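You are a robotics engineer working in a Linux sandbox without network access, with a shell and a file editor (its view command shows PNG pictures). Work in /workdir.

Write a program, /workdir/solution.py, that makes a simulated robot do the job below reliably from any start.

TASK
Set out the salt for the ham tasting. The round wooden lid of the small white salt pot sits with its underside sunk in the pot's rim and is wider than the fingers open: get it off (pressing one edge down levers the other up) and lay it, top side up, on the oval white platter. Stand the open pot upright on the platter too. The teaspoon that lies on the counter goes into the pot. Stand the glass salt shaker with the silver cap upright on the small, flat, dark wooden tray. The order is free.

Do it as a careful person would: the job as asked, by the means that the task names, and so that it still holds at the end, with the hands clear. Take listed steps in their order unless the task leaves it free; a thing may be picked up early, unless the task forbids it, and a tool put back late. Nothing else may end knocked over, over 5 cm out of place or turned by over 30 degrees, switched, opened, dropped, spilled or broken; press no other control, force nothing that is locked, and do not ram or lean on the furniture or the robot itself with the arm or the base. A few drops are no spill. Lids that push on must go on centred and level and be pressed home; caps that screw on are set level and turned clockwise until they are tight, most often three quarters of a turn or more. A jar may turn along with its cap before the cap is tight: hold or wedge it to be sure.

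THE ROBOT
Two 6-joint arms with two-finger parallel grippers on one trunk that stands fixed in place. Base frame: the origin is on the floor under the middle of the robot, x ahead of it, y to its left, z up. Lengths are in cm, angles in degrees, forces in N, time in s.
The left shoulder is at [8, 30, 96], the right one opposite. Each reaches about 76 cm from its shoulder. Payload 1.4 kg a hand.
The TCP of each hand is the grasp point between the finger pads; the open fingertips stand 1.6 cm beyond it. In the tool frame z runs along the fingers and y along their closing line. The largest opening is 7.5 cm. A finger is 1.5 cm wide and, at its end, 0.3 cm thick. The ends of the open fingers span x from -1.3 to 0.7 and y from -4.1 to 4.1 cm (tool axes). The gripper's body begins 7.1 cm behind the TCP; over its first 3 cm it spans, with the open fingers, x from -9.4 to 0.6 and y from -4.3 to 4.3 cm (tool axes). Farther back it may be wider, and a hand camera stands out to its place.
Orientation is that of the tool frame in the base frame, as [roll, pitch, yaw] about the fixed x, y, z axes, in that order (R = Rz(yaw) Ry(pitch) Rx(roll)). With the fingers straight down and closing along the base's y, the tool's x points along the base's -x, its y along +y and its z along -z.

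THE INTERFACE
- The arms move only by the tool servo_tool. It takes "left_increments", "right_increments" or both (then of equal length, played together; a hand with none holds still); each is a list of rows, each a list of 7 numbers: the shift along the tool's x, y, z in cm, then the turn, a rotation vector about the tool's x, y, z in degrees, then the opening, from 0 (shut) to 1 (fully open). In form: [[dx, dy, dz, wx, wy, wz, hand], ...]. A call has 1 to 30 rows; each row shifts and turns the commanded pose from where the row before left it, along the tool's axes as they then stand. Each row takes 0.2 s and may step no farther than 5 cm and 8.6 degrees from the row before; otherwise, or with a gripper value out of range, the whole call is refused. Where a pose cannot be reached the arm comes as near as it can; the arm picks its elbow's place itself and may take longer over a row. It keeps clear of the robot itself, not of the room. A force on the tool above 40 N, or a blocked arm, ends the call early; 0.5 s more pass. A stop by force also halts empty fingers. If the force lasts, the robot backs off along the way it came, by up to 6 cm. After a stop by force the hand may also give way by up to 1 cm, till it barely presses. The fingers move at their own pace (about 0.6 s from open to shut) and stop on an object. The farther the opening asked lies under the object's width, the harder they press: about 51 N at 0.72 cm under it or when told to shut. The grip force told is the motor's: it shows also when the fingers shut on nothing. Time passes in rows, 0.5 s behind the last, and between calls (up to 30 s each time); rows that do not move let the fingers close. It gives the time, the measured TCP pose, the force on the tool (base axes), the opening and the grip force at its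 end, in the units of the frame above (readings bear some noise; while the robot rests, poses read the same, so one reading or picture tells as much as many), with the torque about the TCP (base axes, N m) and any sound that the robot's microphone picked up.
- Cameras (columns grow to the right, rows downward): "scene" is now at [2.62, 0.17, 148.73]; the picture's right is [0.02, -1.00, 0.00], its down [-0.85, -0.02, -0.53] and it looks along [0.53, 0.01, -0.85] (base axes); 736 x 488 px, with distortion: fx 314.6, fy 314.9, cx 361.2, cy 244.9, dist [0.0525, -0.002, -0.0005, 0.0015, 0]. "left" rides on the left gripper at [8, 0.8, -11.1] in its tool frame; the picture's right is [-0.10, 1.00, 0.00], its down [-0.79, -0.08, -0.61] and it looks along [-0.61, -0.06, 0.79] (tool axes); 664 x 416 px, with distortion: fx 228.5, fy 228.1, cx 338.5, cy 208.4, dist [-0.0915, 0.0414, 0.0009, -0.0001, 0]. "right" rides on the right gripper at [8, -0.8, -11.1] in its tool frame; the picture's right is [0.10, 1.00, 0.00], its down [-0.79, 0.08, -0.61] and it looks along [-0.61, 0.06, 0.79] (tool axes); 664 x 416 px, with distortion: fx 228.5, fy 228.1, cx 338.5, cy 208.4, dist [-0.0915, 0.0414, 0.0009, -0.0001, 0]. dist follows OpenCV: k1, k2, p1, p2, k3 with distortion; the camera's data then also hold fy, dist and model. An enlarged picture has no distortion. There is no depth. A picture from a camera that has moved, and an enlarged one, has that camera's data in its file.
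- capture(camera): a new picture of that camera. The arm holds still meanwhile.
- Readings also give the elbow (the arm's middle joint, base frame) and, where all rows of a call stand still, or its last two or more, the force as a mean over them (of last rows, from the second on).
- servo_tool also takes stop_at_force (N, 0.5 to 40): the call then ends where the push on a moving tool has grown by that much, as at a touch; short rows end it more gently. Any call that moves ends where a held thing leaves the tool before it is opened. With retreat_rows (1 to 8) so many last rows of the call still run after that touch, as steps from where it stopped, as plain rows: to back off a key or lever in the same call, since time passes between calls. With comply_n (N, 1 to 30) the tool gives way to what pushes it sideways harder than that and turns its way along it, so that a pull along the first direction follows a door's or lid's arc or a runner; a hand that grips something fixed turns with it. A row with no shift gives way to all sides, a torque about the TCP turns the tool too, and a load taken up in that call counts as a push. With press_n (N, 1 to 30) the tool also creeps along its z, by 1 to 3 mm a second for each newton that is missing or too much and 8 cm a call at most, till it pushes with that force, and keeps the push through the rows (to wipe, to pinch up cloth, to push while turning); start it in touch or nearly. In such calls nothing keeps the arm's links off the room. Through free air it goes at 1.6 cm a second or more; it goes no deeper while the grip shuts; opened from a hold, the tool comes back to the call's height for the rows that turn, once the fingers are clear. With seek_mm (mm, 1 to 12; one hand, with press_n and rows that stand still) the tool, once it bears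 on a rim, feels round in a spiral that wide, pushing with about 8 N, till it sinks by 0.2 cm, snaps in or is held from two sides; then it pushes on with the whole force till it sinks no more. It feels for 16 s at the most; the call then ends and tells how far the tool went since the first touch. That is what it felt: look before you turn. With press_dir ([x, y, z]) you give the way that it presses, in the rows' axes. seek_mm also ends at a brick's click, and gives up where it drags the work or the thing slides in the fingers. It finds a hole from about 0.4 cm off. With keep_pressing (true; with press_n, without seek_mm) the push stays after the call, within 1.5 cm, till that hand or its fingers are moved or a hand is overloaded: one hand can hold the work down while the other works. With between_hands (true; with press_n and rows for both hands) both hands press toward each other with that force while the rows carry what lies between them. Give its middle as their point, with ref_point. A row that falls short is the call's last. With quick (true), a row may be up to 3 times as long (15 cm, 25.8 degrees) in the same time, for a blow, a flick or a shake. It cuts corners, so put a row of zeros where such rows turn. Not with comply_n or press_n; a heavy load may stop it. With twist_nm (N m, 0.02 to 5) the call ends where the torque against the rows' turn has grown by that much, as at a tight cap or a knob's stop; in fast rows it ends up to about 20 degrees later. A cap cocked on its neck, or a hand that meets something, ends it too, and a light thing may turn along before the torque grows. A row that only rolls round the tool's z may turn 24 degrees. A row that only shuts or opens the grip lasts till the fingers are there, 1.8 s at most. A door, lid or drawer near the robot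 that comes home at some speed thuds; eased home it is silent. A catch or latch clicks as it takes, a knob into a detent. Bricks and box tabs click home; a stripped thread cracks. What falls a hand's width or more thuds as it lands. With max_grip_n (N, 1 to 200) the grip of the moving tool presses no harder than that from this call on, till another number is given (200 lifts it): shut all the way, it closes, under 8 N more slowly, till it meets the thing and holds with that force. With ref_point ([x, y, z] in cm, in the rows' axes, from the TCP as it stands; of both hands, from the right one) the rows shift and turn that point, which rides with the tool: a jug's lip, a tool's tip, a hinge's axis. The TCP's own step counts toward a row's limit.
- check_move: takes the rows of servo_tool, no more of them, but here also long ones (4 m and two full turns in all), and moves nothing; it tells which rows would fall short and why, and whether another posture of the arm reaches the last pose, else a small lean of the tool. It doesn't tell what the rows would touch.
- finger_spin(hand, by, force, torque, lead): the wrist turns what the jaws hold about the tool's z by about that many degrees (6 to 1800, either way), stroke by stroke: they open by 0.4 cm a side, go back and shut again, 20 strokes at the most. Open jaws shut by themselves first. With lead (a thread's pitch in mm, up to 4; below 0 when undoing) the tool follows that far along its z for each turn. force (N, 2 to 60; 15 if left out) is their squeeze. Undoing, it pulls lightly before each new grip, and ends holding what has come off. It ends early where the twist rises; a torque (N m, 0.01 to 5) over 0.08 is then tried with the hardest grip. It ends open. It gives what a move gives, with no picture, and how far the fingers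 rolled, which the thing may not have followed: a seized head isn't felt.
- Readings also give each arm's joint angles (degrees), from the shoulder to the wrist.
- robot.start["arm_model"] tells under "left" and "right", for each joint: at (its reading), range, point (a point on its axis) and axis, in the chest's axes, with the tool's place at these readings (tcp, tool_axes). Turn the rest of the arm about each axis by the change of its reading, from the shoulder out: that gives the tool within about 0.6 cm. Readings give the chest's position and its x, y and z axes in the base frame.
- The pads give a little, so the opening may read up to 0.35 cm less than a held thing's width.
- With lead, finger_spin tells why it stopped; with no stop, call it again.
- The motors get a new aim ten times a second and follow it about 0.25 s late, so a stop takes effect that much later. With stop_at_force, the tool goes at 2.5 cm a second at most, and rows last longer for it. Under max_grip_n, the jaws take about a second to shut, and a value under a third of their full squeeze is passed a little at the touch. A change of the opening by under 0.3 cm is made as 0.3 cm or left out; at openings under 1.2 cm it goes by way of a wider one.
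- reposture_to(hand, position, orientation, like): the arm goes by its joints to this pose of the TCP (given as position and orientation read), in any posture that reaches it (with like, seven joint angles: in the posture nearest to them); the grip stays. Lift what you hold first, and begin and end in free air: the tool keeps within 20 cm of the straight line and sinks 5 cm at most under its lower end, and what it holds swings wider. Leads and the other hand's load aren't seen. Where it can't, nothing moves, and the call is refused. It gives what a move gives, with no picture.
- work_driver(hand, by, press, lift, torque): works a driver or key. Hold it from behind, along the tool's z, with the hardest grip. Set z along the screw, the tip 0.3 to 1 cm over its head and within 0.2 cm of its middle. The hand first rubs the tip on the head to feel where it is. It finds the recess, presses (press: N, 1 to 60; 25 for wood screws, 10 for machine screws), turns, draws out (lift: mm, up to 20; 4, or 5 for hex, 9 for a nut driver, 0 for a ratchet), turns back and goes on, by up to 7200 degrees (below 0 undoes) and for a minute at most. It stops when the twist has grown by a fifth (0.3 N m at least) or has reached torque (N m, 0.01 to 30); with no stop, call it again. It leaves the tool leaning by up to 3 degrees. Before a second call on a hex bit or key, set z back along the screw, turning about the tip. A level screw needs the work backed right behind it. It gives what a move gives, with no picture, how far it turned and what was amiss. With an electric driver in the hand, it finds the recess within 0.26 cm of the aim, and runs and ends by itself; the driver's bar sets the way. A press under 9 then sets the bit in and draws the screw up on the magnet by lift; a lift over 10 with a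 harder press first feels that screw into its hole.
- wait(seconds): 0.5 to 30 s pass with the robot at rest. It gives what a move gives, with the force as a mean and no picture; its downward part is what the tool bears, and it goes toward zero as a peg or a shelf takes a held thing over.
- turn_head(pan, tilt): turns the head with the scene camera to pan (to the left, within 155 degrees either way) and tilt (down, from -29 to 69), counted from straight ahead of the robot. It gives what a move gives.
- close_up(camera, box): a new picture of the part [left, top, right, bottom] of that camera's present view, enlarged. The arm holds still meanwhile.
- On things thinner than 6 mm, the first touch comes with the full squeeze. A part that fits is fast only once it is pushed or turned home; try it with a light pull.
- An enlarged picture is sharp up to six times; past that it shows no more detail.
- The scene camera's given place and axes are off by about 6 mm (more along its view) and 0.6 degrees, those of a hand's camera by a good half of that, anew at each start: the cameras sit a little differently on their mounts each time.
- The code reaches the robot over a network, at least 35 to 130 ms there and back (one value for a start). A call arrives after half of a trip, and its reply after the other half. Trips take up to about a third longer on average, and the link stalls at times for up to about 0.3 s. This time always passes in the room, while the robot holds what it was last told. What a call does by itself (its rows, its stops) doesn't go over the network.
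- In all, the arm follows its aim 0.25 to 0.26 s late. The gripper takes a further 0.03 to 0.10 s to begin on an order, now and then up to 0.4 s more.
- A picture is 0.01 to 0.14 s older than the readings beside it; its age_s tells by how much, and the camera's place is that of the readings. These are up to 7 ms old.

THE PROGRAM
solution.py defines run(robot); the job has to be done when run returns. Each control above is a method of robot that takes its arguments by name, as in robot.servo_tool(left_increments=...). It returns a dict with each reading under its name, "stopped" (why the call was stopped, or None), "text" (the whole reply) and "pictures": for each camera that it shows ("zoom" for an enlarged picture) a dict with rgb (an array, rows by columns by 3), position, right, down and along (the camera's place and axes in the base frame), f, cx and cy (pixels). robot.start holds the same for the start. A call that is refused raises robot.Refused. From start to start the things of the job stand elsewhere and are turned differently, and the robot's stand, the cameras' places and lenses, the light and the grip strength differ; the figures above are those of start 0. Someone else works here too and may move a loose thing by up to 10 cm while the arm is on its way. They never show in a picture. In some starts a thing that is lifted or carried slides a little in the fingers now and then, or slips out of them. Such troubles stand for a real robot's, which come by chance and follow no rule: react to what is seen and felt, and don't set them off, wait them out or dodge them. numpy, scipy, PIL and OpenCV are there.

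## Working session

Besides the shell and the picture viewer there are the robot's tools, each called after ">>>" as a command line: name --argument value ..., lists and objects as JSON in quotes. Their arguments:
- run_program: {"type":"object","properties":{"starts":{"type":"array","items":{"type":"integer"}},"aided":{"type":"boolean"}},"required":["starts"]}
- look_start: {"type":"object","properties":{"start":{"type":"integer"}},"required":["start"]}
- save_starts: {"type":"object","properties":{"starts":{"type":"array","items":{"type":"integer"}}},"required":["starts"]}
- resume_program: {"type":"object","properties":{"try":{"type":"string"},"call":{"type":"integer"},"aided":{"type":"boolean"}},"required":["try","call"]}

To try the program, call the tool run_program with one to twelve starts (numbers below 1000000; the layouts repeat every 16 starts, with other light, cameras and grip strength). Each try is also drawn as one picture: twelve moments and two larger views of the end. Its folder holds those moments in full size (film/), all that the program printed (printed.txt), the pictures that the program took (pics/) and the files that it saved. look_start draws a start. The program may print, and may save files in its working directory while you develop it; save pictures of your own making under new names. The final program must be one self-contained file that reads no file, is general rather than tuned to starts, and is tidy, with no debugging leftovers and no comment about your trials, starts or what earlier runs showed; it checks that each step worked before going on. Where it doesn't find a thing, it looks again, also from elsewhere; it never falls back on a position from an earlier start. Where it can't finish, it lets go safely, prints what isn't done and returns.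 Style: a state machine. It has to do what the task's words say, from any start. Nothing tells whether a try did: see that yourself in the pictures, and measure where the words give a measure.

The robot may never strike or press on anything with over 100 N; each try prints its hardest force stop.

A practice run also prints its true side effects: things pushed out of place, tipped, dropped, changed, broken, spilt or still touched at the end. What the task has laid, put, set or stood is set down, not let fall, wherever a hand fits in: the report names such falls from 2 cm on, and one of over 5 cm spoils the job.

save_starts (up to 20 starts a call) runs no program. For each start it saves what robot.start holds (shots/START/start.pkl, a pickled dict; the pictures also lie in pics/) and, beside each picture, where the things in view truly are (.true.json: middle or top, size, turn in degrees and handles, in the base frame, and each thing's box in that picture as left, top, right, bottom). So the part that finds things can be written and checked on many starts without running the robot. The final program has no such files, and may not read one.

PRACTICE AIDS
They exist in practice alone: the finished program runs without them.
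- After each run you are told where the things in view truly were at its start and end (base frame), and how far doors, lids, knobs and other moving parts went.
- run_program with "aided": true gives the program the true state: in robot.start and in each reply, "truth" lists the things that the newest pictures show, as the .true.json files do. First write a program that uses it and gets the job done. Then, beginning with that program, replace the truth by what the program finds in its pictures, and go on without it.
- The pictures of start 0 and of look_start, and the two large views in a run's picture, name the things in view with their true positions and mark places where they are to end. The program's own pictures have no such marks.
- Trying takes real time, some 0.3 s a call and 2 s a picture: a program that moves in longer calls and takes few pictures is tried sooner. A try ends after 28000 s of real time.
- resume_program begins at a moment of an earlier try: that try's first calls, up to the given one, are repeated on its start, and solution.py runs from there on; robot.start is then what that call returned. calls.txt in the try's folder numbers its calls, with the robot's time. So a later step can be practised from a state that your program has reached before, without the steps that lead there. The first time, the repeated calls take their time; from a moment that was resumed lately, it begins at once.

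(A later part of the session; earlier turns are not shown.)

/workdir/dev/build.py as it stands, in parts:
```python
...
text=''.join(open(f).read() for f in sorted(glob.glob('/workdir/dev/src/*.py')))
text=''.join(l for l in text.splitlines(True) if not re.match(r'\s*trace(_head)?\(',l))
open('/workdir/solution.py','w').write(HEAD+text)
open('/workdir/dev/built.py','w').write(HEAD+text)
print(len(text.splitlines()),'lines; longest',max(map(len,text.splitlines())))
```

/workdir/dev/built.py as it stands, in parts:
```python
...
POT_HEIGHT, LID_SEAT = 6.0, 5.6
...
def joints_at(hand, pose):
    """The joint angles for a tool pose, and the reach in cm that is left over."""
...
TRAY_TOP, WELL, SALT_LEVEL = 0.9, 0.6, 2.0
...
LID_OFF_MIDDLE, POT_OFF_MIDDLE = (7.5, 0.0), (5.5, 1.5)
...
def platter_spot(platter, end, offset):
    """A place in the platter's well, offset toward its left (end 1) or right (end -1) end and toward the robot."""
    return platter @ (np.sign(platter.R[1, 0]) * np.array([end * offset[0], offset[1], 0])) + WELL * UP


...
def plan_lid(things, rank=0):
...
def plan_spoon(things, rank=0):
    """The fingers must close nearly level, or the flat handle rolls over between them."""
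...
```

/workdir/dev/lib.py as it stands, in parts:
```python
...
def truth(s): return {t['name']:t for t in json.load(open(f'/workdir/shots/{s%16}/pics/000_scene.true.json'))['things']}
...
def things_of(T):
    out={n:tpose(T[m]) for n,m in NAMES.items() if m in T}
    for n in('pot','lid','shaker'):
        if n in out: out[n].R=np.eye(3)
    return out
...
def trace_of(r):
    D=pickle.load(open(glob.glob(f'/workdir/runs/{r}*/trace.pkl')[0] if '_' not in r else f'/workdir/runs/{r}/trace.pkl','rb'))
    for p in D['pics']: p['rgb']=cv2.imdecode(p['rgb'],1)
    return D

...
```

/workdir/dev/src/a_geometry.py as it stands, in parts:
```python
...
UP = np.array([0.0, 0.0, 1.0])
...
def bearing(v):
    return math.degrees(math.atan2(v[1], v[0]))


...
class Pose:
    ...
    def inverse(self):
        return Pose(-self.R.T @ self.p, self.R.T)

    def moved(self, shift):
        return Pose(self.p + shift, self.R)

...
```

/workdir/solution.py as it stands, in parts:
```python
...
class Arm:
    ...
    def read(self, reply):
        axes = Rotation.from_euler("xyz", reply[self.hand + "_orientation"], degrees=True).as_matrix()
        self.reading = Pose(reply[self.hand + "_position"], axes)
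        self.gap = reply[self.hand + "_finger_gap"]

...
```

```bash
cd /workdir/dev; cat lib.py
```

```text
import glob,json,pickle,sys
for f in sorted(glob.glob('/workdir/dev/src/*.py')): exec(compile(open(f).read(),f,'exec'))
np.set_printoptions(precision=2,suppress=True,linewidth=200)
def load(f):
    d=json.load(open(f.replace('.png','.json'))); d={k:(np.array(v) if isinstance(v,list) else v) for k,v in d.items()}
    d['rgb']=cv2.imread(f)[:,:,::-1].copy(); return d
def truth(s): return {t['name']:t for t in json.load(open(f'/workdir/shots/{s%16}/pics/000_scene.true.json'))['things']}
def sheet(ims,cols,w,out='/tmp/a.png'):
    ims=[cv2.resize(i,(w,int(i.shape[0]*w/i.shape[1])),interpolation=cv2.INTER_AREA if i.shape[1]>w else cv2.INTER_CUBIC) for i in ims]
    ims=[i if i.ndim==3 else np.dstack([i]*3) for i in ims]
    h=max(i.shape[0] for i in ims); ims=[np.pad(i,((0,h-i.shape[0]),(0,0),(0,0))) for i in ims]
    while len(ims)%cols: ims.append(ims[0]*0)
    cv2.imwrite(out,np.vstack([np.hstack(ims[i:i+cols]) for i in range(0,len(ims),cols)])[:,:,::-1])
def data(r): return pickle.load(open(f'/workdir/runs/{r}/data.pkl','rb'))
def tpose(t):
    c=np.array(t['centre']); return Pose([c[0],c[1],c[2]-t['size'][2]/2],spin(2,t.get('yaw',0)))
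def draw(v,items,zoom=3,pad=15,size=None):
    """items: (shape,pose,colour)"""
    uvs=[v.project(p@v.outline(s,p,200)[0]) for s,p,c in items]
    a=np.vstack(uvs+[v.project(items[0][1].p)[None]]); lo=np.maximum(a.min(0)-pad,0).astype(int); hi=np.minimum(a.max(0)+pad,v.rgb.shape[1::-1]).astype(int)
    im=v.rgb[lo[1]:hi[1],lo[0]:hi[0]]
    if im.size==0: return np.zeros((size or 50,size or 50,3),np.uint8)
    if size: zoom=size/max(im.shape[:2])
    im=cv2.resize(np.clip(255*(im/255)**.7,0,255).astype(np.uint8),None,fx=zoom,fy=zoom,interpolation=cv2.INTER_CUBIC)
    for uv,(s,p,c) in zip(uvs,items):
        for q in (uv-lo+.5)*zoom-.5: cv2.circle(im,(int(q[0]*4),int(q[1]*4)),4,c,-1,cv2.LINE_AA,2)
    if size: im=np.pad(im,((0,max(0,size-im.shape[0])),(0,max(0,size-im.shape[1])),(0,0)))[:size,:size]
    return im
SH={'salt bowl':'CLOSED_POT','teaspoon':'SPOON','salt shaker':'SHAKER','mill tray':'TRAY','serving platter':'PLATTER'}
def grid(r,step,rz=None):
    a=np.arange(-r,r+1e-6,step); z=np.arange(-rz,rz+1e-6,step) if rz else [0]
    return np.array(list(itertools.product(a,a,z)))
class Spy:
    """Wraps the robot; keeps the newest truth and all pictures."""
    def __init__(s,r): s.r=r; s.start=r.start; s.Refused=r.Refused; s.T={}; s.note(r.start); s.last=r.start; s.pics=[]; s.n=0; s.calls=[]
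    def note(s,rep):
        for t in rep.get('truth') or []: s.T[t['name']]=t
    def __getattr__(s,n):
        f=getattr(s.r,n)
        def g(**k):
            rep=f(**k); s.note(rep); s.n+=1
            for m,lim in(('salt bowl',13),):
                if m in s.T and s.T[m].get('tilt',0)>lim and 'time_s' in rep: print('  TILT c%d'%s.n,s.tell(m),'gaps %.2f %.2f'%(rep['left_finger_gap'],rep['right_finger_gap']))
            if rep.get('sound'): print('  sound c%d'%s.n,rep['sound'])
            if 'time_s' in rep: s.last=rep
            s.calls.append((n,k,{a:b for a,b in rep.items() if a not in('pictures','truth')},{m:s.T.get(m) for m in NAMES.values()}))
            if n in('capture','close_up'): s.pics+=list(rep['pictures'].values())
            return rep
        return g
    def tell(s,*names): return ' | '.join('%s %s t%.0f'%(n[-4:],np.array(s.T[n]['centre']),s.T[n].get('tilt',0)) for n in names)
def aided_posts(C): return [(*C['salt bowl'][:2],6.3,97.3),(*C['salt shaker'][:2],2.3,104)]+[(C['serving platter'][0],C['serving platter'][1]+d,12,92.8) for d in(-6,6)]
def begin(robot):
    robot=Spy(robot); C={n:np.array(t['centre']) for n,t in robot.T.items()}
    arms={h:Arm(robot,h) for h in SIDE}
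    for a in arms.values():
        a.follow([Pose([min(a.aim.p[0],28)-2,a.aim.p[1],108],tool(bearing(a.aim.p-shoulder(a.hand))*.5,60))],3,6); a.park([])
    robot.turn_head(pan=bearing((C['serving platter']+C['teaspoon'])/2+[-3,-6,0]),tilt=48)
    return robot,arms,C,aided_posts(C)
NAMES={'pot':'salt bowl','lid':'salt bowl lid','spoon':'teaspoon','shaker':'salt shaker','tray':'mill tray','platter':'serving platter'}
def things_of(T):
    out={n:tpose(T[m]) for n,m in NAMES.items() if m in T}
    for n in('pot','lid','shaker'):
        if n in out: out[n].R=np.eye(3)
    return out
TR={'ims':[],'recs':[]}
def trace(tag,name,view,shape,seen,share,known,job):
    r=job.robot; a=job.arm; t=r.last['time_s']; has=bool(r.T)
    if tag=='survey':
        print('survey t%.0f c%d'%(t,r.n),head_line(job.things,r.T,HT)); v=HV[-1]
        if 'pot' in job.things and not lid_on_pot(job.things) and not spoon_in_pot(job.things): job.head.enlarge(job.things['pot'].p+4*UP,10)
        if has: print('     ',r.tell(*[m for m in NAMES.values() if m in r.T]))
        TR['ims'].append(head_image(v,HT)[:,66:-66]); HT.clear(); TR['recs'].append(dict(tag='survey',things={n:(p.p,p.R) for n,p in job.things.items()},pic=len(r.pics)-1,T=dict(r.T))); return
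    if view is None:
        if a: print('  %s t%.0f c%d tcp %s lag %s gap %.2f'%(tag,t,r.n,a.pose.p,a.aim.p-a.pose.p,a.gap),r.tell(NAMES[name]) if has else '')
        return
    if tag=='held':
        b=a.pose@seen@job.held; mid=b@[0,0,{'shaker':6.1,'lid':.8,'spoon':.7,'pot':3}[name]]
        print('  held %s t%.0f c%d q%.2f d %s rot %s gap %.2f -> %s t%.0f'%(name,t,r.n,share,seen.p,rotation_vector(seen.R).round(),a.gap,mid.round(1),b.tilt()),r.tell(NAMES[name]) if has else '')
    else: print('  %s %s t%.0f c%d q%.2f d %s rot %s gap %.2f'%(tag,name,t,r.n,share,seen.p-known.p,rotation_vector(seen.R@known.R.T).round(),a.gap),r.tell(NAMES[name]) if NAMES[name] in r.T else '')
    im=np.clip(255*(view.rgb/255)**.7,0,255).astype(np.uint8)
    for q in view.project(seen@view.outline(shape,seen,120)[0]): cv2.circle(im,(int(q[0]),int(q[1])),1,(0,255,0),-1)
    cv2.putText(im,'%s %s %.2f'%(tag[0],name,share),(85,400),0,1,(255,255,0),2); TR['ims'].append(im[:,80:-80])
    TR['recs'].append(dict(tag=tag,name=name,pic=len(r.pics)-1,camera=(view.camera.p,view.camera.R),usable=np.packbits(view.usable>0),known=(known.p,known.R),seen=(seen.p,seen.R),share=share,tcp=(a.pose.p,a.pose.R),gap=a.gap,T=dict(r.T),held=(job.held.p,job.held.R) if job.holding else None,shape=shape))
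def true_things(T):
    th=things_of(T)
    if 'spoon' in th:
        t=T['teaspoon']; R=spin(2,t['yaw'])@spin(1,t.get('tilt',0)); th['spoon']=Pose(np.array(t['centre'])-.7*R[:,2],R)
    return th
def debug_run(robot):
    robot=Spy(robot)
    try: Job(robot).run()
    finally:
        if TR['ims']: sheet(TR['ims'],7,270,'seq.png')
        for p in robot.pics: p['rgb']=cv2.imencode('.png',p['rgb'])[1]
        pickle.dump(dict(recs=TR['recs'],pics=robot.pics,calls=robot.calls),open('trace.pkl','wb')); print('\n'*3000)
def trace_of(r):
    D=pickle.load(open(glob.glob(f'/workdir/runs/{r}*/trace.pkl')[0] if '_' not in r else f'/workdir/runs/{r}/trace.pkl','rb'))
    for p in D['pics']: p['rgb']=cv2.imdecode(p['rgb'],1)
    return D

HT=[];HV=[None]
def trace_head(name,view,shape,pose,share,least): HT.append((name,shape,pose,share,least)); HV[0]=HV[0] if name=='dipped' else view
def head_image(v,ht):
    im=np.clip(255*(v.rgb/255)**.7,0,255).astype(np.uint8)
    for name,shape,pose,share,least in ht:
        if pose is None or share<least: continue
        for q in v.project(pose@v.outline(shape,pose,90,True)[0]): cv2.circle(im,(int(q[0]),int(q[1])),1,(255,0,255) if name=='dipped' else (0,255,0),-1)
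    return im
def head_line(th,T,ht):
    tt=true_things(T); o=' '.join('%s %.2f%s'%(n[:4],s,'' if s>=l else '-') for n,_,_,s,l in ht)+' | err'
    for n in THINGS:
        if n not in th: o+=' NO-'+n
        elif n in tt: o+=' %.1f'%np.linalg.norm((th[n].p-tt[n].p)[:2])+('/%.0f'%wrap(bearing(th[n].R[:,0])-bearing(tt[n].R[:,0])) if n=='spoon' else '')
    return o

def topple_run(robot):
    """Practice scenario: tips the shaker over, then lets the job deal with the shaker alone."""
    global undone
    robot=Spy(robot); full=undone
    undone=lambda th:{k:v for k,v in full(th).items() if k=='shaker'}
    try:
        job=Job(robot); job.raise_hands(); job.survey(); job.take_shaker()
        rng=np.random.default_rng(int(robot.start['left_position'][0]*100+robot.start['right_position'][1]*1e4)%99991)
        th=job.things
        for _ in range(500):
            foot=th['shaker'].p+(th['tray'].p-th['shaker'].p)*rng.uniform(0,.7)+[rng.uniform(0,3),0,0]; h=rng.uniform(-150,150)
            pts=foot+np.outer((3,7,11,15),level(h))
            up=job.standing_on(foot+1.6*UP,job.plan[1])@job.held
            pose=Pose(up.p,rotation(38*np.cross(UP,level(h)))@up.R)@job.held.inverse()
            if room_around(pts,2.4,posts_of(th,'shaker','tray'))>1 and pts[-1,0]>min(th['spoon'].p[0],th['shaker'].p[0])-3 and pts[-1,1]>th['tray'].p[1]-5 and ease(job.arm.hand,[pose],4.4,posts_of(th,'shaker','tray'),5)>.2: break
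        print('topple toward %.0f from'%h,foot)
        try: job.carry(lambda:pose)
        except Setback as e: print(e)
        job.withdraw(); job.park(); robot.wait(seconds=4)
        job.raise_hands=lambda:job.survey
        job.run()
    finally:
        undone=full
        if TR['ims']: sheet(TR['ims'],7,270,'seq.png')
        for p in robot.pics: p['rgb']=cv2.imencode('.png',p['rgb'])[1]
        pickle.dump(dict(recs=TR['recs'],pics=robot.pics,calls=robot.calls),open('trace.pkl','wb')); print('\n'*3000)
```

```bash
cd /workdir/dev; grep -v '^$' ../runs/030_start68/printed.txt | grep -E 'spoon|survey' | cut -c1-190 | head -50; cat > /tmp/pl.py <<'E'
import sys; sys.path.insert(0,'/workdir/dev')
from lib import *
for s in range(16):
    th=things_of(truth(s)); 
    if 'lid' not in th: th['lid']=th['pot'].moved(LID_SEAT*UP)
    l=plan_lid(th)[1]; th['lid']=Pose(platter_spot(th['platter'],l[4],LID_OFF_MIDDLE)); th['shaker']=Pose(th['tray'].p+TRAY_TOP*UP)
    m,p=plan_spoon(th); hand,g,dip,gap=p
    loc=th['spoon'].inverse()@g
    print(s,hand,'merit %.2f'%m,'spoon',th['spoon'].p[:2],'%.0f'%bearing(th['spoon'].R[:,0]),'lean %.0f'%np.degrees(np.arcsin(loc.R[2,1])),'z',loc.R[:,2],'p',loc.p,'gap',gap,dip,'q',joints_at(hand,g)[0].round(),'spare %.1f'%joints_at(hand,g)[1])
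E
python /tmp/pl.py
```

```text
survey t14 c11 plat 0.96 plat 1.00 shak 0.94 pot 0.93 spoo 1.00 tray 0.88 | err 1.6 1.5 1.4 1.4 1.3/-0 1.4
survey t92 c52 plat 1.00 shak 0.97 pot 0.91 spoo 0.99 tray 0.87 | err 1.6 1.5 1.6 1.4 1.3/-0 1.4
survey t157 c92 plat 1.00 shak 0.98 pot 0.32- pot 0.89 lid 1.00 spoo 0.98 tray 0.87 | err 1.6 1.5 1.5 1.5 1.3/-0 1.4
  sight spoon t170 c96 q0.99 d [ 0.74 -0.09  0.53] rot [-0. -2. -0.] gap 2.94 poon [39.9 -2.2 90.7] t0
  sight spoon t174 c101 q0.99 d [-0.    0.02  0.06] rot [-0. -0.  0.] gap 2.94 poon [39.9 -2.2 90.7] t0
take_spoon: the left arm stopped: stopped in row 4 (left hand): the held thing left the tool; the commanded pose is now the measured one
survey t203 c119 plat 1.00 shak 0.98 pot 0.32- pot 0.89 lid 1.00 spoo 0.90 tray 0.85 | err 1.6 1.5 1.5 1.5 1.1/3 1.4
  sight spoon t224 c123 q0.87 d [ 0.75 -0.24  0.46] rot [-2. -2. -2.] gap 3.05 poon [39.5 -2.3 90.7] t13
  sight spoon t227 c127 q0.81 d [-0.15 -0.15 -0.01] rot [-0.  0.  0.] gap 3.05 poon [39.5 -2.3 90.7] t13
  held spoon t244 c142 q0.87 d [-0.15  0.02 -0.09] rot [-0.  0.  0.] gap 0.59 -> [38.5 -3.  92.4] t0 poon [39.3 -2.1 92.3] t6
dip_spoon: the left arm stopped: stopped in row 7 (left hand): the held thing left the tool; the commanded pose is now the measured one
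survey t259 c148 plat 1.00 shak 0.98 pot 0.32- pot 0.89 lid 1.00 spoo 0.88 tray 0.89 | err 1.6 1.4 1.5 1.5 1.1/-3 1.4
  sight spoon t277 c152 q0.91 d [ 0.5  -0.1   0.35] rot [1. 1. 1.] gap 3.00 poon [38.7 -3.  90.7] t18
  sight spoon t282 c157 q0.87 d [-0.17  0.11 -0.01] rot [1. 0. 0.] gap 3.00 poon [38.7 -3.  90.7] t18
take_spoon: the left arm stopped: stopped in row 5 (left hand): the held thing left the tool; the commanded pose is now the measured one
survey t315 c180 plat 1.00 shak 0.98 pot 0.32- pot 0.89 lid 1.00 spoo 0.92 tray 0.85 | err 1.6 1.4 1.5 1.5 1.4/-1 1.4
survey t389 c229 plat 1.00 shak 0.98 pot 0.33- pot 0.83 lid 1.00 spoo 0.99 tray 0.87 | err 1.6 1.4 1.5 1.5 1.3/-1 1.5
  sight spoon t400 c233 q0.99 d [ 1.    0.59 -0.13] rot [-1. -0.  2.] gap 2.00 poon [38.3 -3.2 90.7] t5
  sight spoon t405 c238 q0.98 d [0.03 0.04 0.13] rot [0. 0. 0.] gap 2.00 poon [38.3 -3.2 90.7] t5
  held spoon t421 c251 q0.93 d [-0.1  -0.01 -0.1 ] rot [-0.  1.  0.] gap 0.57 -> [37.5 -4.7 92.3] t1 poon [38.2 -3.6 92.2] t4
  held spoon t435 c260 q0.58 d [0.11 0.07 0.09] rot [-0. -1. -1.] gap 0.57 -> [ 62.1 -10.3 103. ] t52 poon [ 62.5  -9.4 103.3] t52
survey t458 c275 plat 0.99 shak 0.98 pot 0.34- pot 0.79 lid 1.00 spoo 0.46- tray 0.85 dipp 0.87 | err 1.6 1.5 1.5 1.5 1.4/6 1.6
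0 left merit 0.75 spoon [44.4  5.5] -119 lean -5 z [-0.09  0.09 -0.99] p [-1.07 -0.13  1.89] gap 3.0 (180, 38, 0) q [-27.  37.  68.  69.   5. -88.] spare 5.1
1 left merit 0.89 spoon [46.4 15.5] 93 lean 0 z [-0.09  0.   -1.  ] p [-1.07  0.    1.9 ] gap 3.0 (180, 38, 0) q [-24.  40.  63.  74.  -4.  62.] spare 4.1
2 right merit 0.75 spoon [39.1 -1.6] -59 lean 0 z [-0.42  0.   -0.91] p [-0.57  0.    1.96] gap 3.0 (240, 38, 0) q [ 37.  36.  69.  71.  25. -83.] spare 5.4
3 left merit 0.35 spoon [44.6 -7.1] 13 lean -5 z [ 0.57 -0.07 -0.82] p [-2.06  0.11  1.92] gap 3.0 (60, 38, -20) q [-51.  44.  60.  55.  29. -60.] spare 3.5
4 left merit 0.75 spoon [39.9 -2.2] 35 lean -5 z [ 0.09 -0.09 -0.99] p [-1.33  0.13  1.89] gap 3.0 (80, 38, 0) q [-41.  42.  61.  71.   4. -76.] spare 3.8
5 left merit 0.79 spoon [45.7 18.5] -135 lean 0 z [-0.42  0.   -0.91] p [-0.57 -0.    1.96] gap 3.0 (180, 38, 0) q [-19.  26.  85.  57.  22. -62.] spare 9.1
6 right merit 0.76 spoon [46.8 -6.9] -77 lean 0 z [-0.42  0.   -0.91] p [-0.57  0.    1.96] gap 3.0 (240, 38, 0) q [ 27.  44.  57.  73.  24. -75.] spare 3.1
7 left merit 0.65 spoon [43.3  3.9] -44 lean 0 z [ 0.26  0.   -0.97] p [-1.59  0.    1.95] gap 3.0 (240, 38, 0) q [-35.  34.  73.  58.  -2.   9.] spare 6.1
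8 right merit 0.82 spoon [ 43.  -14.8] -45 lean 0 z [-0.09  0.   -1.  ] p [-1.07  0.    1.9 ] gap 3.0 (220, 38, 0) q [  28.   27.   85.   70.    5. -107.] spare 9.0
9 right merit 0.92 spoon [ 37.1 -11.3] -157 lean 0 z [-0.26  0.   -0.97] p [-0.81  0.    1.95] gap 3.0 (220, 38, 0) q [31. 18. 96. 51. -2.  8.] spare 12.2
10 right merit 0.97 spoon [ 48.6 -33.5] 160 lean 0 z [-0.09  0.   -1.  ] p [-1.07  0.    1.9 ] gap 3.0 (200, 38, 0) q [-6. 45. 54. 75. -1. 14.] spare 2.6
11 right merit 0.52 spoon [ 43.3 -16.5] 78 lean -5 z [ 0.09 -0.09 -0.99] p [-1.33  0.13  1.89] gap 3.0 (120, 38, -20) q [ 23.  26.  87.  61.   1. -55.] spare 9.5
12 left merit 0.85 spoon [45.8 11.1] 64 lean 0 z [-0.09  0.   -1.  ] p [-1.07  0.    1.9 ] gap 3.0 (180, 38, 0) q [-31.  40.  64.  76.  -5.  85.] spare 4.3
13 left merit 0.46 spoon [45.4 -2.8] -21 lean 0 z [ 0.42  0.   -0.91] p [-1.83 -0.    1.96] gap 3.0 (60, 38, -20) q [-42.  39.  67.  51.   9. -19.] spare 4.9
14 right merit 0.64 spoon [ 47.5 -18. ] 78 lean 0 z [ 0.09 -0.   -1.  ] p [-1.33 -0.    1.9 ] gap 3.0 (200, 50, 0) q [  7.  30.  82.  67.   5. 109.] spare 8.2
15 left merit 0.80 spoon [48.9 15.5] 64 lean 0 z [ 0.09 -0.   -1.  ] p [-1.33  0.    1.9 ] gap 3.0 (180, 38, 0) q [-28.  42.  62.  76.   5.  88.] spare 3.9
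```

```bash
cd /workdir/dev; cat > /tmp/sl.py <<'E'
import sys; sys.path.insert(0,'/workdir/dev')
from lib import *
D=trace_of('030_start68')
for a,b in ((108,116),(136,145),(168,177),(245,253)):
    for i in range(a,b):
        n,k,rep,T=D['calls'][i]
        if 'time_s' not in rep: print(i+1,n); continue
        h='left' if 'left_increments' in k else 'right'
        t=T['teaspoon']
        print(i+1,n,len(k.get(h+'_increments',[])),np.array(rep[h+'_position']),'gap',rep[h+'_finger_gap'],'F',rep[h+'_grasp_force'],np.array(t['centre']),t.get('yaw'),t.get('tilt'),(rep['stopped'] or '')[:50],rep.get('sound'))
    print()
E
python /tmp/sl.py; python - <<'E'
import cv2,numpy as np
fs=['040_start132/pics/115_left','040_start132/pics/149_left','040_start132/pics/166_left','040_start132/pics/181_left']
import glob
fs=['/workdir/runs/'+f+'.png' for f in fs]
print(sorted(glob.glob('/workdir/runs/033_start116/pics/*.png')))
print(sorted(glob.glob('/workdir/runs/040_start132/pics/*.png'))[-16:])
E
```

```text
109 servo_tool 3 [38.41 -3.78 92.49] gap 2.94 F 0.0 [39.9 -2.2 90.7] 35.0 0  None
110 servo_tool 3 [38.45 -3.69 92.39] gap 2.94 F 0.3 [39.9 -2.2 90.7] 35.0 0  None
111 servo_tool 3 [38.42 -3.71 92.38] gap 2.94 F 0.5 [39.9 -2.2 90.7] 35.0 0  None
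112 servo_tool 1 [38.44 -3.67 92.39] gap 2.94 F 0.2 [39.9 -2.2 90.7] 35.0 0  None
113 servo_tool 7 [38.45 -3.67 92.4 ] gap 0.62 F 58.9 [39.8 -2.1 90.7] 35.0 1  None
114 servo_tool 4 [38.5  -3.7  94.29] gap 0.0 F 44.9 [39.5 -2.3 90.7] 35.0 13 stopped in row 4 (left hand): the held thing left  None
115 servo_tool 7 [38.49 -3.71 94.28] gap 3.0 F 0.1 [39.5 -2.3 90.7] 35.0 13  None
116 servo_tool 9 [ 38.58  -3.01 100.72] gap 3.0 F 0.0 [39.5 -2.3 90.7] 35.0 13  None

137 servo_tool 3 [38.04 -3.85 92.44] gap 3.05 F 0.3 [39.5 -2.3 90.7] 35.0 13  None
138 servo_tool 3 [38.04 -3.85 92.43] gap 3.05 F 0.0 [39.5 -2.3 90.7] 35.0 13  None
139 servo_tool 1 [38.03 -3.84 92.46] gap 3.05 F 0.0 [39.5 -2.3 90.7] 35.0 13  None
140 servo_tool 7 [38.03 -3.84 92.45] gap 0.59 F 58.9 [39.4 -2.2 90.7] 35.0 7  None
141 servo_tool 4 [38.08 -3.6  94.02] gap 0.59 F 58.5 [39.3 -2.1 92.3] 35.0 6  None
142 capture
143 servo_tool 12 [38.01 -3.65 97.29] gap 0.0 F 40.8 [38.7 -3.  90.7] 38.0 18 stopped in row 7 (left hand): the held thing left  None
144 servo_tool 7 [38.01 -3.63 97.23] gap 3.0 F 0.2 [38.7 -3.  90.7] 38.0 18  None
145 servo_tool 9 [ 37.85  -2.91 103.77] gap 3.0 F 0.0 [38.7 -3.  90.7] 38.0 18  None

169 servo_tool 3 [37.69 -4.53 92.39] gap 3.0 F 0.1 [38.7 -3.  90.7] 38.0 18  None
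170 servo_tool 3 [37.73 -4.6  92.21] gap 3.0 F 0.0 [38.7 -3.  90.7] 38.0 18  None
171 servo_tool 3 [37.78 -4.56 92.18] gap 3.0 F 0.1 [38.7 -3.  90.7] 38.0 18  None
172 servo_tool 3 [37.76 -4.56 92.17] gap 3.0 F 0.1 [38.7 -3.  90.7] 38.0 18  None
173 servo_tool 1 [37.73 -4.55 92.18] gap 3.0 F 0.1 [38.7 -3.  90.7] 38.0 18  None
174 servo_tool 7 [37.59 -4.29 92.18] gap 0.57 F 59.4 [38.6 -2.8 90.7] 38.0 7  None
175 servo_tool 5 [37.6  -4.22 94.34] gap 0.0 F 45.4 [38.3 -3.2 90.7] 38.0 5 stopped in row 5 (left hand): the held thing left  None
176 servo_tool 7 [37.57 -4.24 94.33] gap 3.0 F 0.1 [38.3 -3.2 90.7] 38.0 5  None
177 servo_tool 8 [ 38.59  -2.8  100.4 ] gap 3.0 F 0.0 [38.3 -3.2 90.7] 38.0 5  None

246 servo_tool 3 [37.48 -4.43 91.75] gap 2.0 F 0.1 [38.3 -3.2 90.7] 38.0 5  None
247 servo_tool 3 [37.46 -4.42 91.74] gap 2.0 F 0.0 [38.3 -3.2 90.7] 38.0 5  None
248 servo_tool 1 [37.46 -4.42 91.75] gap 2.0 F 0.0 [38.3 -3.2 90.7] 38.0 5  None
249 servo_tool 7 [37.47 -4.41 91.75] gap 0.57 F 59.0 [38.3 -3.2 90.7] 38.0 4  None
250 servo_tool 5 [37.5  -4.89 93.26] gap 0.57 F 59.1 [38.2 -3.6 92.2] 38.0 4  None
251 capture
252 servo_tool 10 [37.64 -5.36 98.8 ] gap 0.57 F 58.4 [38.3 -4.  97.8] 38.0 4  None
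253 servo_tool 5 [41.95 -6.3  98.45] gap 0.57 F 59.1 [42.5 -4.8 97.5] 51.0 5  None

['/workdir/runs/033_start116/pics/000_left.png', '/workdir/runs/033_start116/pics/000_right.png', '/workdir/runs/033_start116/pics/000_scene.png', '/workdir/runs/033_start116/pics/003_left.png', '/workdir/runs/033_start116/pics/007_right.png', '/workdir/runs/033_start116/pics/009_scene.png', '/workdir/runs/033_start116/pics/011_scene.png', '/workdir/runs/033_start116/pics/012_zoom.png', '/workdir/runs/033_start116/pics/016_right.png', '/workdir/runs/033_start116/pics/019_right.png', '/workdir/runs/033_start116/pics/029_right.png', '/workdir/runs/033_start116/pics/031_right.png', '/workdir/runs/033_start116/pics/034_right.png', '/workdir/runs/033_start116/pics/036_right.png', '/workdir/runs/033_start116/pics/039_right.png', '/workdir/runs/033_start116/pics/041_right.png', '/workdir/runs/033_start116/pics/043_right.png', '/workdir/runs/033_start116/pics/045_right.png', '/workdir/runs/033_start116/pics/064_zoom.png', '/workdir/runs/033_start116/pics/067_left.png', '/workdir/runs/033_start116/pics/072_left.png', '/workdir/runs/033_start116/pics/087_left.png', '/workdir/runs/033_start116/pics/092_left.png', '/workdir/runs/033_start116/pics/112_zoom.png', '/workdir/runs/033_start116/pics/116_left.png', '/workdir/runs/033_start116/pics/120_left.png', '/workdir/runs/033_start116/pics/135_left.png', '/workdir/runs/033_start116/pics/142_zoom.png', '/workdir/runs/033_start116/pics/146_left.png', '/workdir/runs/033_start116/pics/151_left.png', '/workdir/runs/033_start116/pics/168_left.png', '/workdir/runs/033_start116/pics/175_zoom.png', '/workdir/runs/033_start116/pics/176_zoom.png', '/workdir/runs/033_start116/pics/178_scene.png', '/workdir/runs/033_start116/pics/179_zoom.png', '/workdir/runs/033_start116/pics/180_zoom.png',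 '/workdir/runs/033_start116/pics/183_scene.png', '/workdir/runs/033_start116/pics/184_zoom.png', '/workdir/runs/033_start116/pics/185_zoom.png', '/workdir/runs/033_start116/pics/189_right.png', '/workdir/runs/033_start116/pics/193_right.png', '/workdir/runs/033_start116/pics/207_right.png', '/workdir/runs/033_start116/pics/210_right.png', '/workdir/runs/033_start116/pics/212_right.png', '/workdir/runs/033_start116/pics/214_right.png', '/workdir/runs/033_start116/pics/217_right.png', '/workdir/runs/033_start116/pics/219_right.png', '/workdir/runs/033_start116/pics/221_right.png', '/workdir/runs/033_start116/pics/224_right.png', '/workdir/runs/033_start116/pics/226_right.png', '/workdir/runs/033_start116/pics/228_right.png', '/workdir/runs/033_start116/pics/230_right.png', '/workdir/runs/033_start116/pics/250_scene.png', '/workdir/runs/033_start116/pics/251_zoom.png', '/workdir/runs/033_start116/pics/252_zoom.png', '/workdir/runs/033_start116/pics/254_scene.png', '/workdir/runs/033_start116/pics/255_zoom.png', '/workdir/runs/033_start116/pics/256_zoom.png', '/workdir/runs/033_start116/pics/258_scene.png', '/workdir/runs/033_start116/pics/259_zoom.png', '/workdir/runs/033_start116/pics/260_zoom.png']
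['/workdir/runs/040_start132/pics/231_right.png', '/workdir/runs/040_start132/pics/243_right.png', '/workdir/runs/040_start132/pics/246_right.png', '/workdir/runs/040_start132/pics/248_right.png', '/workdir/runs/040_start132/pics/251_right.png', '/workdir/runs/040_start132/pics/253_right.png', '/workdir/runs/040_start132/pics/255_right.png', '/workdir/runs/040_start132/pics/257_right.png', '/workdir/runs/040_start132/pics/260_right.png', '/workdir/runs/040_start132/pics/262_right.png', '/workdir/runs/040_start132/pics/264_right.png', '/workdir/runs/040_start132/pics/268_right.png', '/workdir/runs/040_start132/pics/270_right.png', '/workdir/runs/040_start132/pics/272_right.png', '/workdir/runs/040_start132/pics/288_zoom.png', '/workdir/runs/040_start132/pics/289_zoom.png']
```

```bash
cd /workdir/runs; for d in 0{19,20,21,22,23,24,25,26,27,28,29,30,31,32,33,34,40}_*; do s=${d##*start}; n=$(grep -E '^[a-z_]+: .*(left the tool|not in the fingers|sliding)' $d/printed.txt 2>/dev/null| sed -E 's/the (left|right) arm stopped: stopped in row/\1/; s/ \((left|right) hand.*//' | tr '\n' ';'); [ -n "$n" ] && echo "$d L$((s%16)) $n"; done; ls -d 0{19,20,21,22,23,24,25,26,27,28,29,30,31,32,33,34,40}_* 2>/dev/null | wc -l
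```

```text
019_start35 L3 take_spoon: the spoon is not in the fingers;take_spoon: the spoon is not in the fingers;take_spoon: the spoon is not in the fingers;dip_spoon: left 4;take_spoon: the spoon is not in the fingers;
019_start36 L4 take_spoon: the spoon is not in the fingers;take_spoon: the spoon is not in the fingers;put_back: the spoon is not in the fingers;take_spoon: the spoon is not in the fingers;take_spoon: the spoon is not in the fingers;
021_start44 L12 take_spoon: the spoon is not in the fingers;
021_start45 L13 dip_spoon: left 5;
022_start45 L13 stand_pot: right 12;
024_start107 L11 dip_spoon: right 5;
028_start55 L7 stand_shaker: right 4;
028_start57 L9 dip_spoon: right 1;dip_spoon: right 9;
030_start68 L4 take_spoon: left 4;dip_spoon: left 7;take_spoon: left 5;
030_start70 L6 stand_shaker: right 5;
033_start116 L4 dip_spoon: left 5;dip_spoon: left 10;
040_start132 L4 take_spoon: left 4;take_spoon: the spoon is not in the fingers;
95
```

```bash
cd /workdir/runs; python - <<'E'
from PIL import Image, ImageDraw
import numpy as np
fs=['033_start116/pics/120_left','033_start116/pics/135_left','033_start116/pics/168_left','040_start132/pics/115_left','040_start132/pics/149_left','040_start132/pics/166_left']
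import glob
W,H=500,500
M=Image.new('RGB',(3*W,2*H))
for i,f in enumerate(fs):
    im=Image.open(f+'.png').convert('RGB').crop((240,90,440,290)).resize((W,H),Image.BICUBIC)
    im=Image.fromarray((255*(np.array(im)/255)**.6).astype('uint8'))
    ImageDraw.Draw(im).text((4,4),f,fill=(255,255,0))
    M.paste(im,(i%3*W,i//3*H))
M.save('/tmp/a.png')
E
```

```text
(no output)
```

View /tmp/a.png

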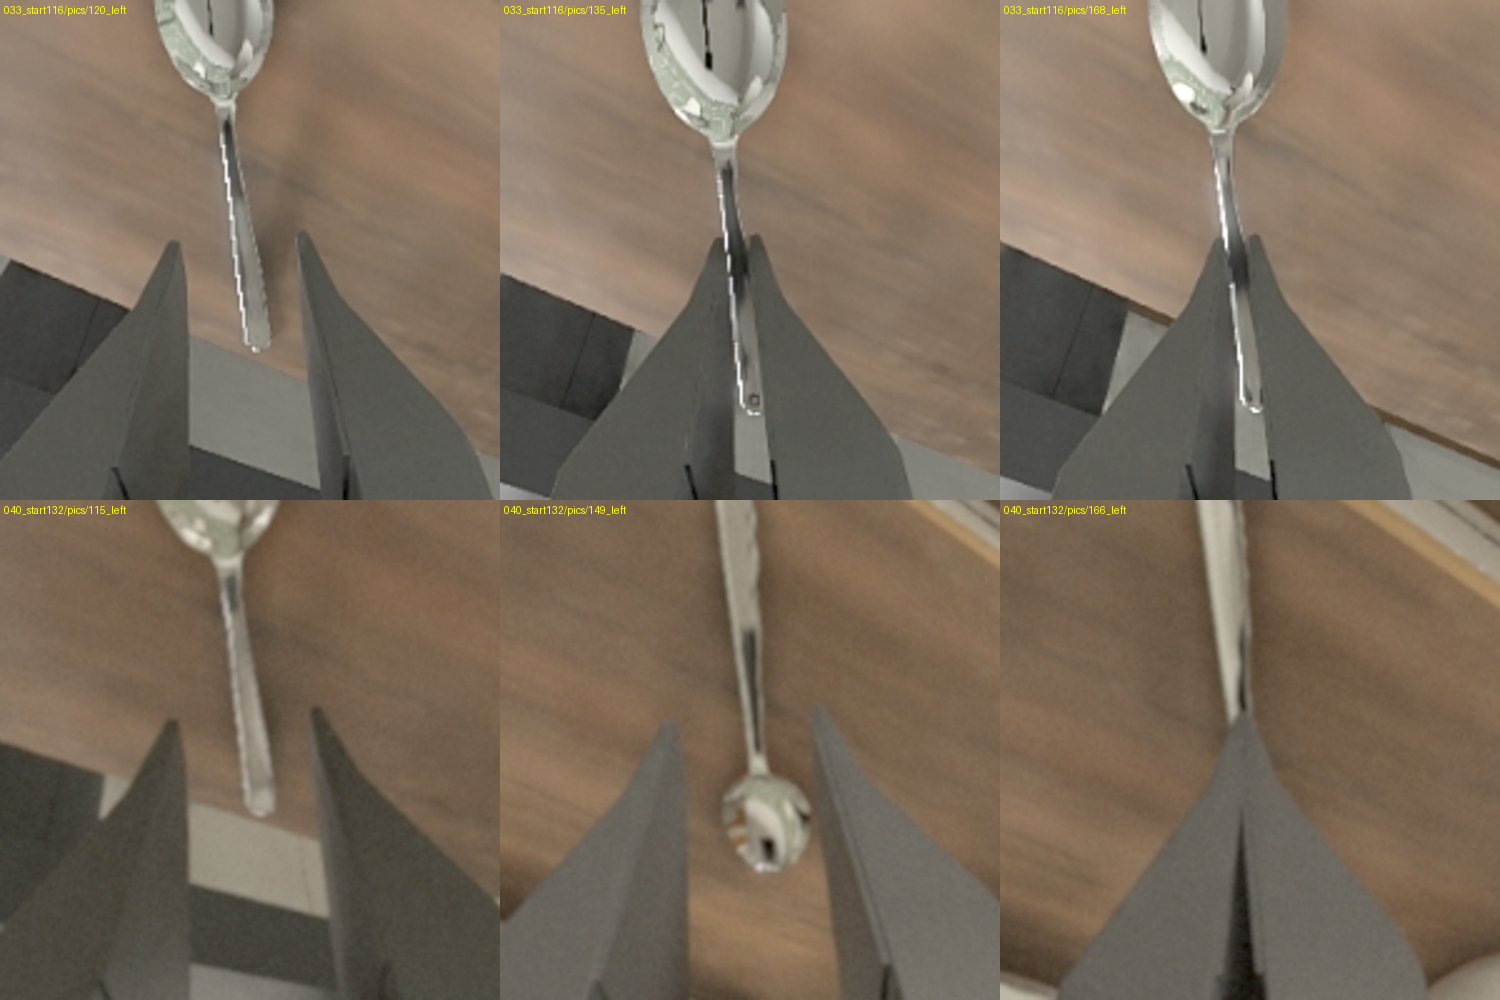

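```bash
cd /workdir/dev; cat > probe2.py <<'E'
import numpy as np
from scipy.spatial.transform import Rotation
def run(robot):
    FORCE=float(open('/workdir/dev/force.txt').read())
    h='left'; rep=robot.start
    R=Rotation.from_euler('xyz',rep[h+'_orientation'],degrees=True).as_matrix(); up=R[2]
    print('closing axis lean %.1f'%np.degrees(np.arcsin(R[2,1])))
    def go(rows,**k):
        r=robot.servo_tool(**{h+'_increments':rows},**k)
        t=[x for x in r.get('truth',[]) if x['name']=='teaspoon']
        print(r['time_s'],r[h+'_position'],'gap',r[h+'_finger_gap'],'F',r[h+'_grasp_force'],[(x['centre'],x.get('yaw'),x.get('tilt')) for x in t],(r['stopped'] or '')[:60])
    go([[0]*7]*7,max_grip_n=FORCE)
    go([[*map(float,up*.5),0,0,0,0]]*4)
    go([[*map(float,up*.6),0,0,0,0]]*10)
    go([[0,0,0,0,0,5,0]]*6+[[0,0,0,0,-5,0,0]]*6)
    go([[0]*7]*20)
E
echo 12 > force.txt; cp probe2.py ../solution.py
```

```text
(no output)
```

>>> resume_program --try "030_start68" --call 112 --aided true

```text
start 68: the program ran to its end; ended at 201 s after 5 calls; force stops 0; side effects: none; picture: runs/041_start68/film.png
truly, at the start (base frame, cm): salt bowl lid middle [45.0, 13.1, 96.4], turned -90.0 degrees; serving platter middle [64.5, -3.9, 91.4], turned -90.0 degrees; teaspoon middle [39.9, -2.2, 90.7], turned 35.0 degrees; salt bowl middle [45.0, 13.1, 93.0], turned -90.0 degrees; salt shaker middle [39.4, -12.8, 96.1], turned -5.0 degrees; mill tray middle [50.1, -33.4, 90.4], turned 34.0 degrees; hob four zone key middle [40.8, 48.8, 90.6], slid to -0.0 (shut 0.0, open 0.2); hob three zone key middle [40.8, 52.8, 90.6], slid to -0.0 (shut 0.0, open 0.2); hob two zone key middle [40.8, 56.8, 90.6], slid to -0.0 (shut 0.0, open 0.2);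 hob one zone key middle [40.8, 60.8, 90.6], slid to -0.0 (shut 0.0, open 0.2); salt shaker cap middle [39.4, -12.8, 102.6], turned -5.0 degrees; hob top drawer middle [54.3, 62.0, 71.1], slid to 0.0 (shut 0.0, open 41.0)
truly, at the end (base frame, cm): salt bowl lid middle [64.8, 2.8, 91.6], turned -73.0 degrees; serving platter middle [64.5, -3.9, 91.4], turned -90.0 degrees; teaspoon middle [39.5, -2.1, 90.7], turned 36.0 degrees; salt bowl middle [45.3, 12.9, 93.0], turned -89.0 degrees; salt shaker middle [50.5, -33.6, 97.0], turned -45.0 degrees; mill tray middle [50.1, -33.4, 90.4], turned 34.0 degrees; salt shaker cap middle [50.5, -33.6, 103.5], turned -45.0 degrees; linen top drawer middle [51.9, -13.5, 58.0], slid to 0.0 (shut 0.0, open 41.0)
truly, parts that move: hob four zone key slides from 0 (shut) to 2 (open) mm: -0 at the start, -0 to -0 on the way, -0 at the end; hob three zone key slides from 0 (shut) to 2 (open) mm: -0 at the start, -0 to -0 on the way, -0 at the end; hob two zone key slides from 0 (shut) to 2 (open) mm: -0 at the start, -0 to -0 on the way, -0 at the end; hob one zone key slides from 0 (shut) to 2 (open) mm: -0 at the start, -0 to -0 on the way, -0 at the end; hob top drawer slides from 0 (shut) to 410 (open) mm: 0 at the start, 0 to 0 on the way, 0 at the end; linen top drawer slides from 0 (shut) to 410 (open) mm: 0 at the start, 0 to 0 on the way, 0 at the end
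closing axis lean 6.3
189.7 [38.43, -3.72, 92.44] gap 0.62 F 45.8 [([39.8, -2.1, 90.7], 36.0, 3)] 
192.1 [38.45, -3.7, 94.47] gap 0.0 F 19.3 [([39.5, -2.1, 90.7], 36.0, 0)] stopped in row 4 (left hand): the held thing left the tool; 
194.6 [38.61, -3.94, 99.83] gap 0.0 F 18.7 [([39.5, -2.1, 90.7], 36.0, 0)] 
196.2 [38.06, -3.77, 98.99] gap 0.0 F 18.8 [([39.5, -2.1, 90.7], 36.0, 0)] 
200.8 [38.07, -3.77, 99.04] gap 0.0 F 18.8 [([39.5, -2.1, 90.7], 36.0, 0)]
```

```bash
cd /workdir/dev; cat > probe2.py <<'E'
import numpy as np, cv2
from scipy.spatial.transform import Rotation
def run(robot):
    h='left'; rep=robot.start
    R=Rotation.from_euler('xyz',rep[h+'_orientation'],degrees=True).as_matrix(); up=R[2]
    ims=[]
    def go(rows,**k):
        r=robot.servo_tool(**{h+'_increments':rows},**k)
        p=robot.close_up(camera=h,box=[280,130,400,230]); ims.append(cv2.resize((255*(p['pictures']['zoom']['rgb']/255)**.6).astype('uint8'),(390,325)))
        t=[x for x in p.get('truth',[]) if x['name']=='teaspoon']
        print(r['time_s'],r[h+'_position'],r[h+'_orientation'],'gap',r[h+'_finger_gap'],'F',r[h+'_grasp_force'],[(x['centre'],x.get('yaw'),x.get('tilt')) for x in t],(r['stopped'] or '')[:60])
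    go([[0]*6+[.2]]*3)
    go([[0]*7]*7)
    for _ in range(10): go([[*map(float,up*.25),0,0,0,0]])
    cv2.imwrite('/tmp/a.png',np.vstack([np.hstack(ims[i:i+4]) for i in (0,4,8)])[:,:,::-1])
    cv2.imwrite('m.png',np.vstack([np.hstack(ims[i:i+4]) for i in (0,4,8)])[:,:,::-1])
E
cp probe2.py ../solution.py
```

```text
(no output)
```

>>> resume_program --try "030_start68" --call 112 --aided true

```text
start 68: the program ran to its end; ended at 200 s after 24 calls; force stops 0; side effects: teaspoon is still touched; picture: runs/042_start68/film.png
truly, at the start (base frame, cm): salt bowl lid middle [45.0, 13.1, 96.4], turned -90.0 degrees; serving platter middle [64.5, -3.9, 91.4], turned -90.0 degrees; teaspoon middle [39.9, -2.2, 90.7], turned 35.0 degrees; salt bowl middle [45.0, 13.1, 93.0], turned -90.0 degrees; salt shaker middle [39.4, -12.8, 96.1], turned -5.0 degrees; mill tray middle [50.1, -33.4, 90.4], turned 34.0 degrees; hob four zone key middle [40.8, 48.8, 90.6], slid to -0.0 (shut 0.0, open 0.2); hob three zone key middle [40.8, 52.8, 90.6], slid to -0.0 (shut 0.0, open 0.2); hob two zone key middle [40.8, 56.8, 90.6], slid to -0.0 (shut 0.0, open 0.2); hob one zone key middle [40.8, 60.8, 90.6], slid to -0.0 (shut 0.0, open 0.2); salt shaker cap middle [39.4, -12.8, 102.6], turned -5.0 degrees; hob top drawer middle [54.3, 62.0, 71.1], slid to 0.0 (shut 0.0, open 41.0)
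truly, at the end (base frame, cm): salt bowl lid middle [64.8, 2.8, 91.6], turned -73.0 degrees; serving platter middle [64.5, -3.9, 91.4], turned -90.0 degrees; teaspoon middle [39.8, -2.1, 93.3], turned 35.0 degrees; salt bowl middle [45.3, 12.9, 93.0], turned -89.0 degrees; salt shaker middle [50.5, -33.6, 97.0], turned -45.0 degrees; mill tray middle [50.1, -33.4, 90.4], turned 34.0 degrees; salt shaker cap middle [50.5, -33.6, 103.5], turned -45.0 degrees; linen top drawer middle [51.9, -13.5, 58.0], slid to 0.0 (shut 0.0, open 41.0)
truly, parts that move: hob four zone key slides from 0 (shut) to 2 (open) mm: -0 at the start, -0 to -0 on the way, -0 at the end; hob three zone key slides from 0 (shut) to 2 (open) mm: -0 at the start, -0 to -0 on the way, -0 at the end; hob two zone key slides from 0 (shut) to 2 (open) mm: -0 at the start, -0 to -0 on the way, -0 at the end; hob one zone key slides from 0 (shut) to 2 (open) mm: -0 at the start, -0 to -0 on the way, -0 at the end; hob top drawer slides from 0 (shut) to 410 (open) mm: 0 at the start, 0 to 0 on the way, 0 at the end; linen top drawer slides from 0 (shut) to 410 (open) mm: 0 at the start, 0 to 0 on the way, 0 at the end
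187.5 [38.44, -3.69, 92.43] [173.7, 3.4, 34.1] gap 1.46 F 0.0 [([39.9, -2.2, 90.7], 35.0, 0)] 
189.9 [38.44, -3.7, 92.44] [173.6, 3.4, 34.1] gap 0.62 F 59.3 [([39.8, -2.1, 90.7], 34.0, 0)] 
190.9 [38.43, -3.69, 92.45] [173.7, 3.4, 34.1] gap 0.62 F 59.3 [([39.8, -2.1, 90.7], 35.0, 0)] 
191.8 [38.37, -3.63, 92.67] [173.8, 3.4, 34.1] gap 0.62 F 59.3 [([39.8, -2.0, 90.9], 35.0, 1)] 
192.9 [38.3, -3.57, 92.77] [174.0, 3.4, 34.0] gap 0.62 F 58.8 [([39.7, -2.0, 91.1], 35.0, 1)] 
193.8 [38.33, -3.57, 93.08] [174.0, 3.4, 34.1] gap 0.62 F 59.0 [([39.7, -2.0, 91.4], 35.0, 1)] 
194.7 [38.39, -3.6, 93.35] [173.8, 3.4, 34.1] gap 0.62 F 59.3 [([39.8, -2.0, 91.7], 35.0, 1)] 
195.7 [38.38, -3.61, 93.7] [173.8, 3.4, 34.0] gap 0.62 F 59.0 [([39.8, -2.0, 92.0], 35.0, 0)] 
196.6 [38.43, -3.61, 94.09] [173.6, 3.4, 34.1] gap 0.62 F 59.0 [([39.8, -2.0, 92.4], 35.0, 0)] 
197.6 [38.38, -3.59, 94.29] [173.7, 3.4, 34.0] gap 0.62 F 58.9 [([39.8, -2.0, 92.6], 35.0, 0)] 
198.5 [38.42, -3.65, 94.63] [173.5, 3.4, 34.0] gap 0.62 F 58.6 [([39.8, -2.1, 92.9], 35.0, 0)] 
199.4 [38.42, -3.64, 95.0] [173.4, 3.4, 34.0] gap 0.62 F 59.2 [([39.8, -2.1, 93.3], 35.0, 0)]
```

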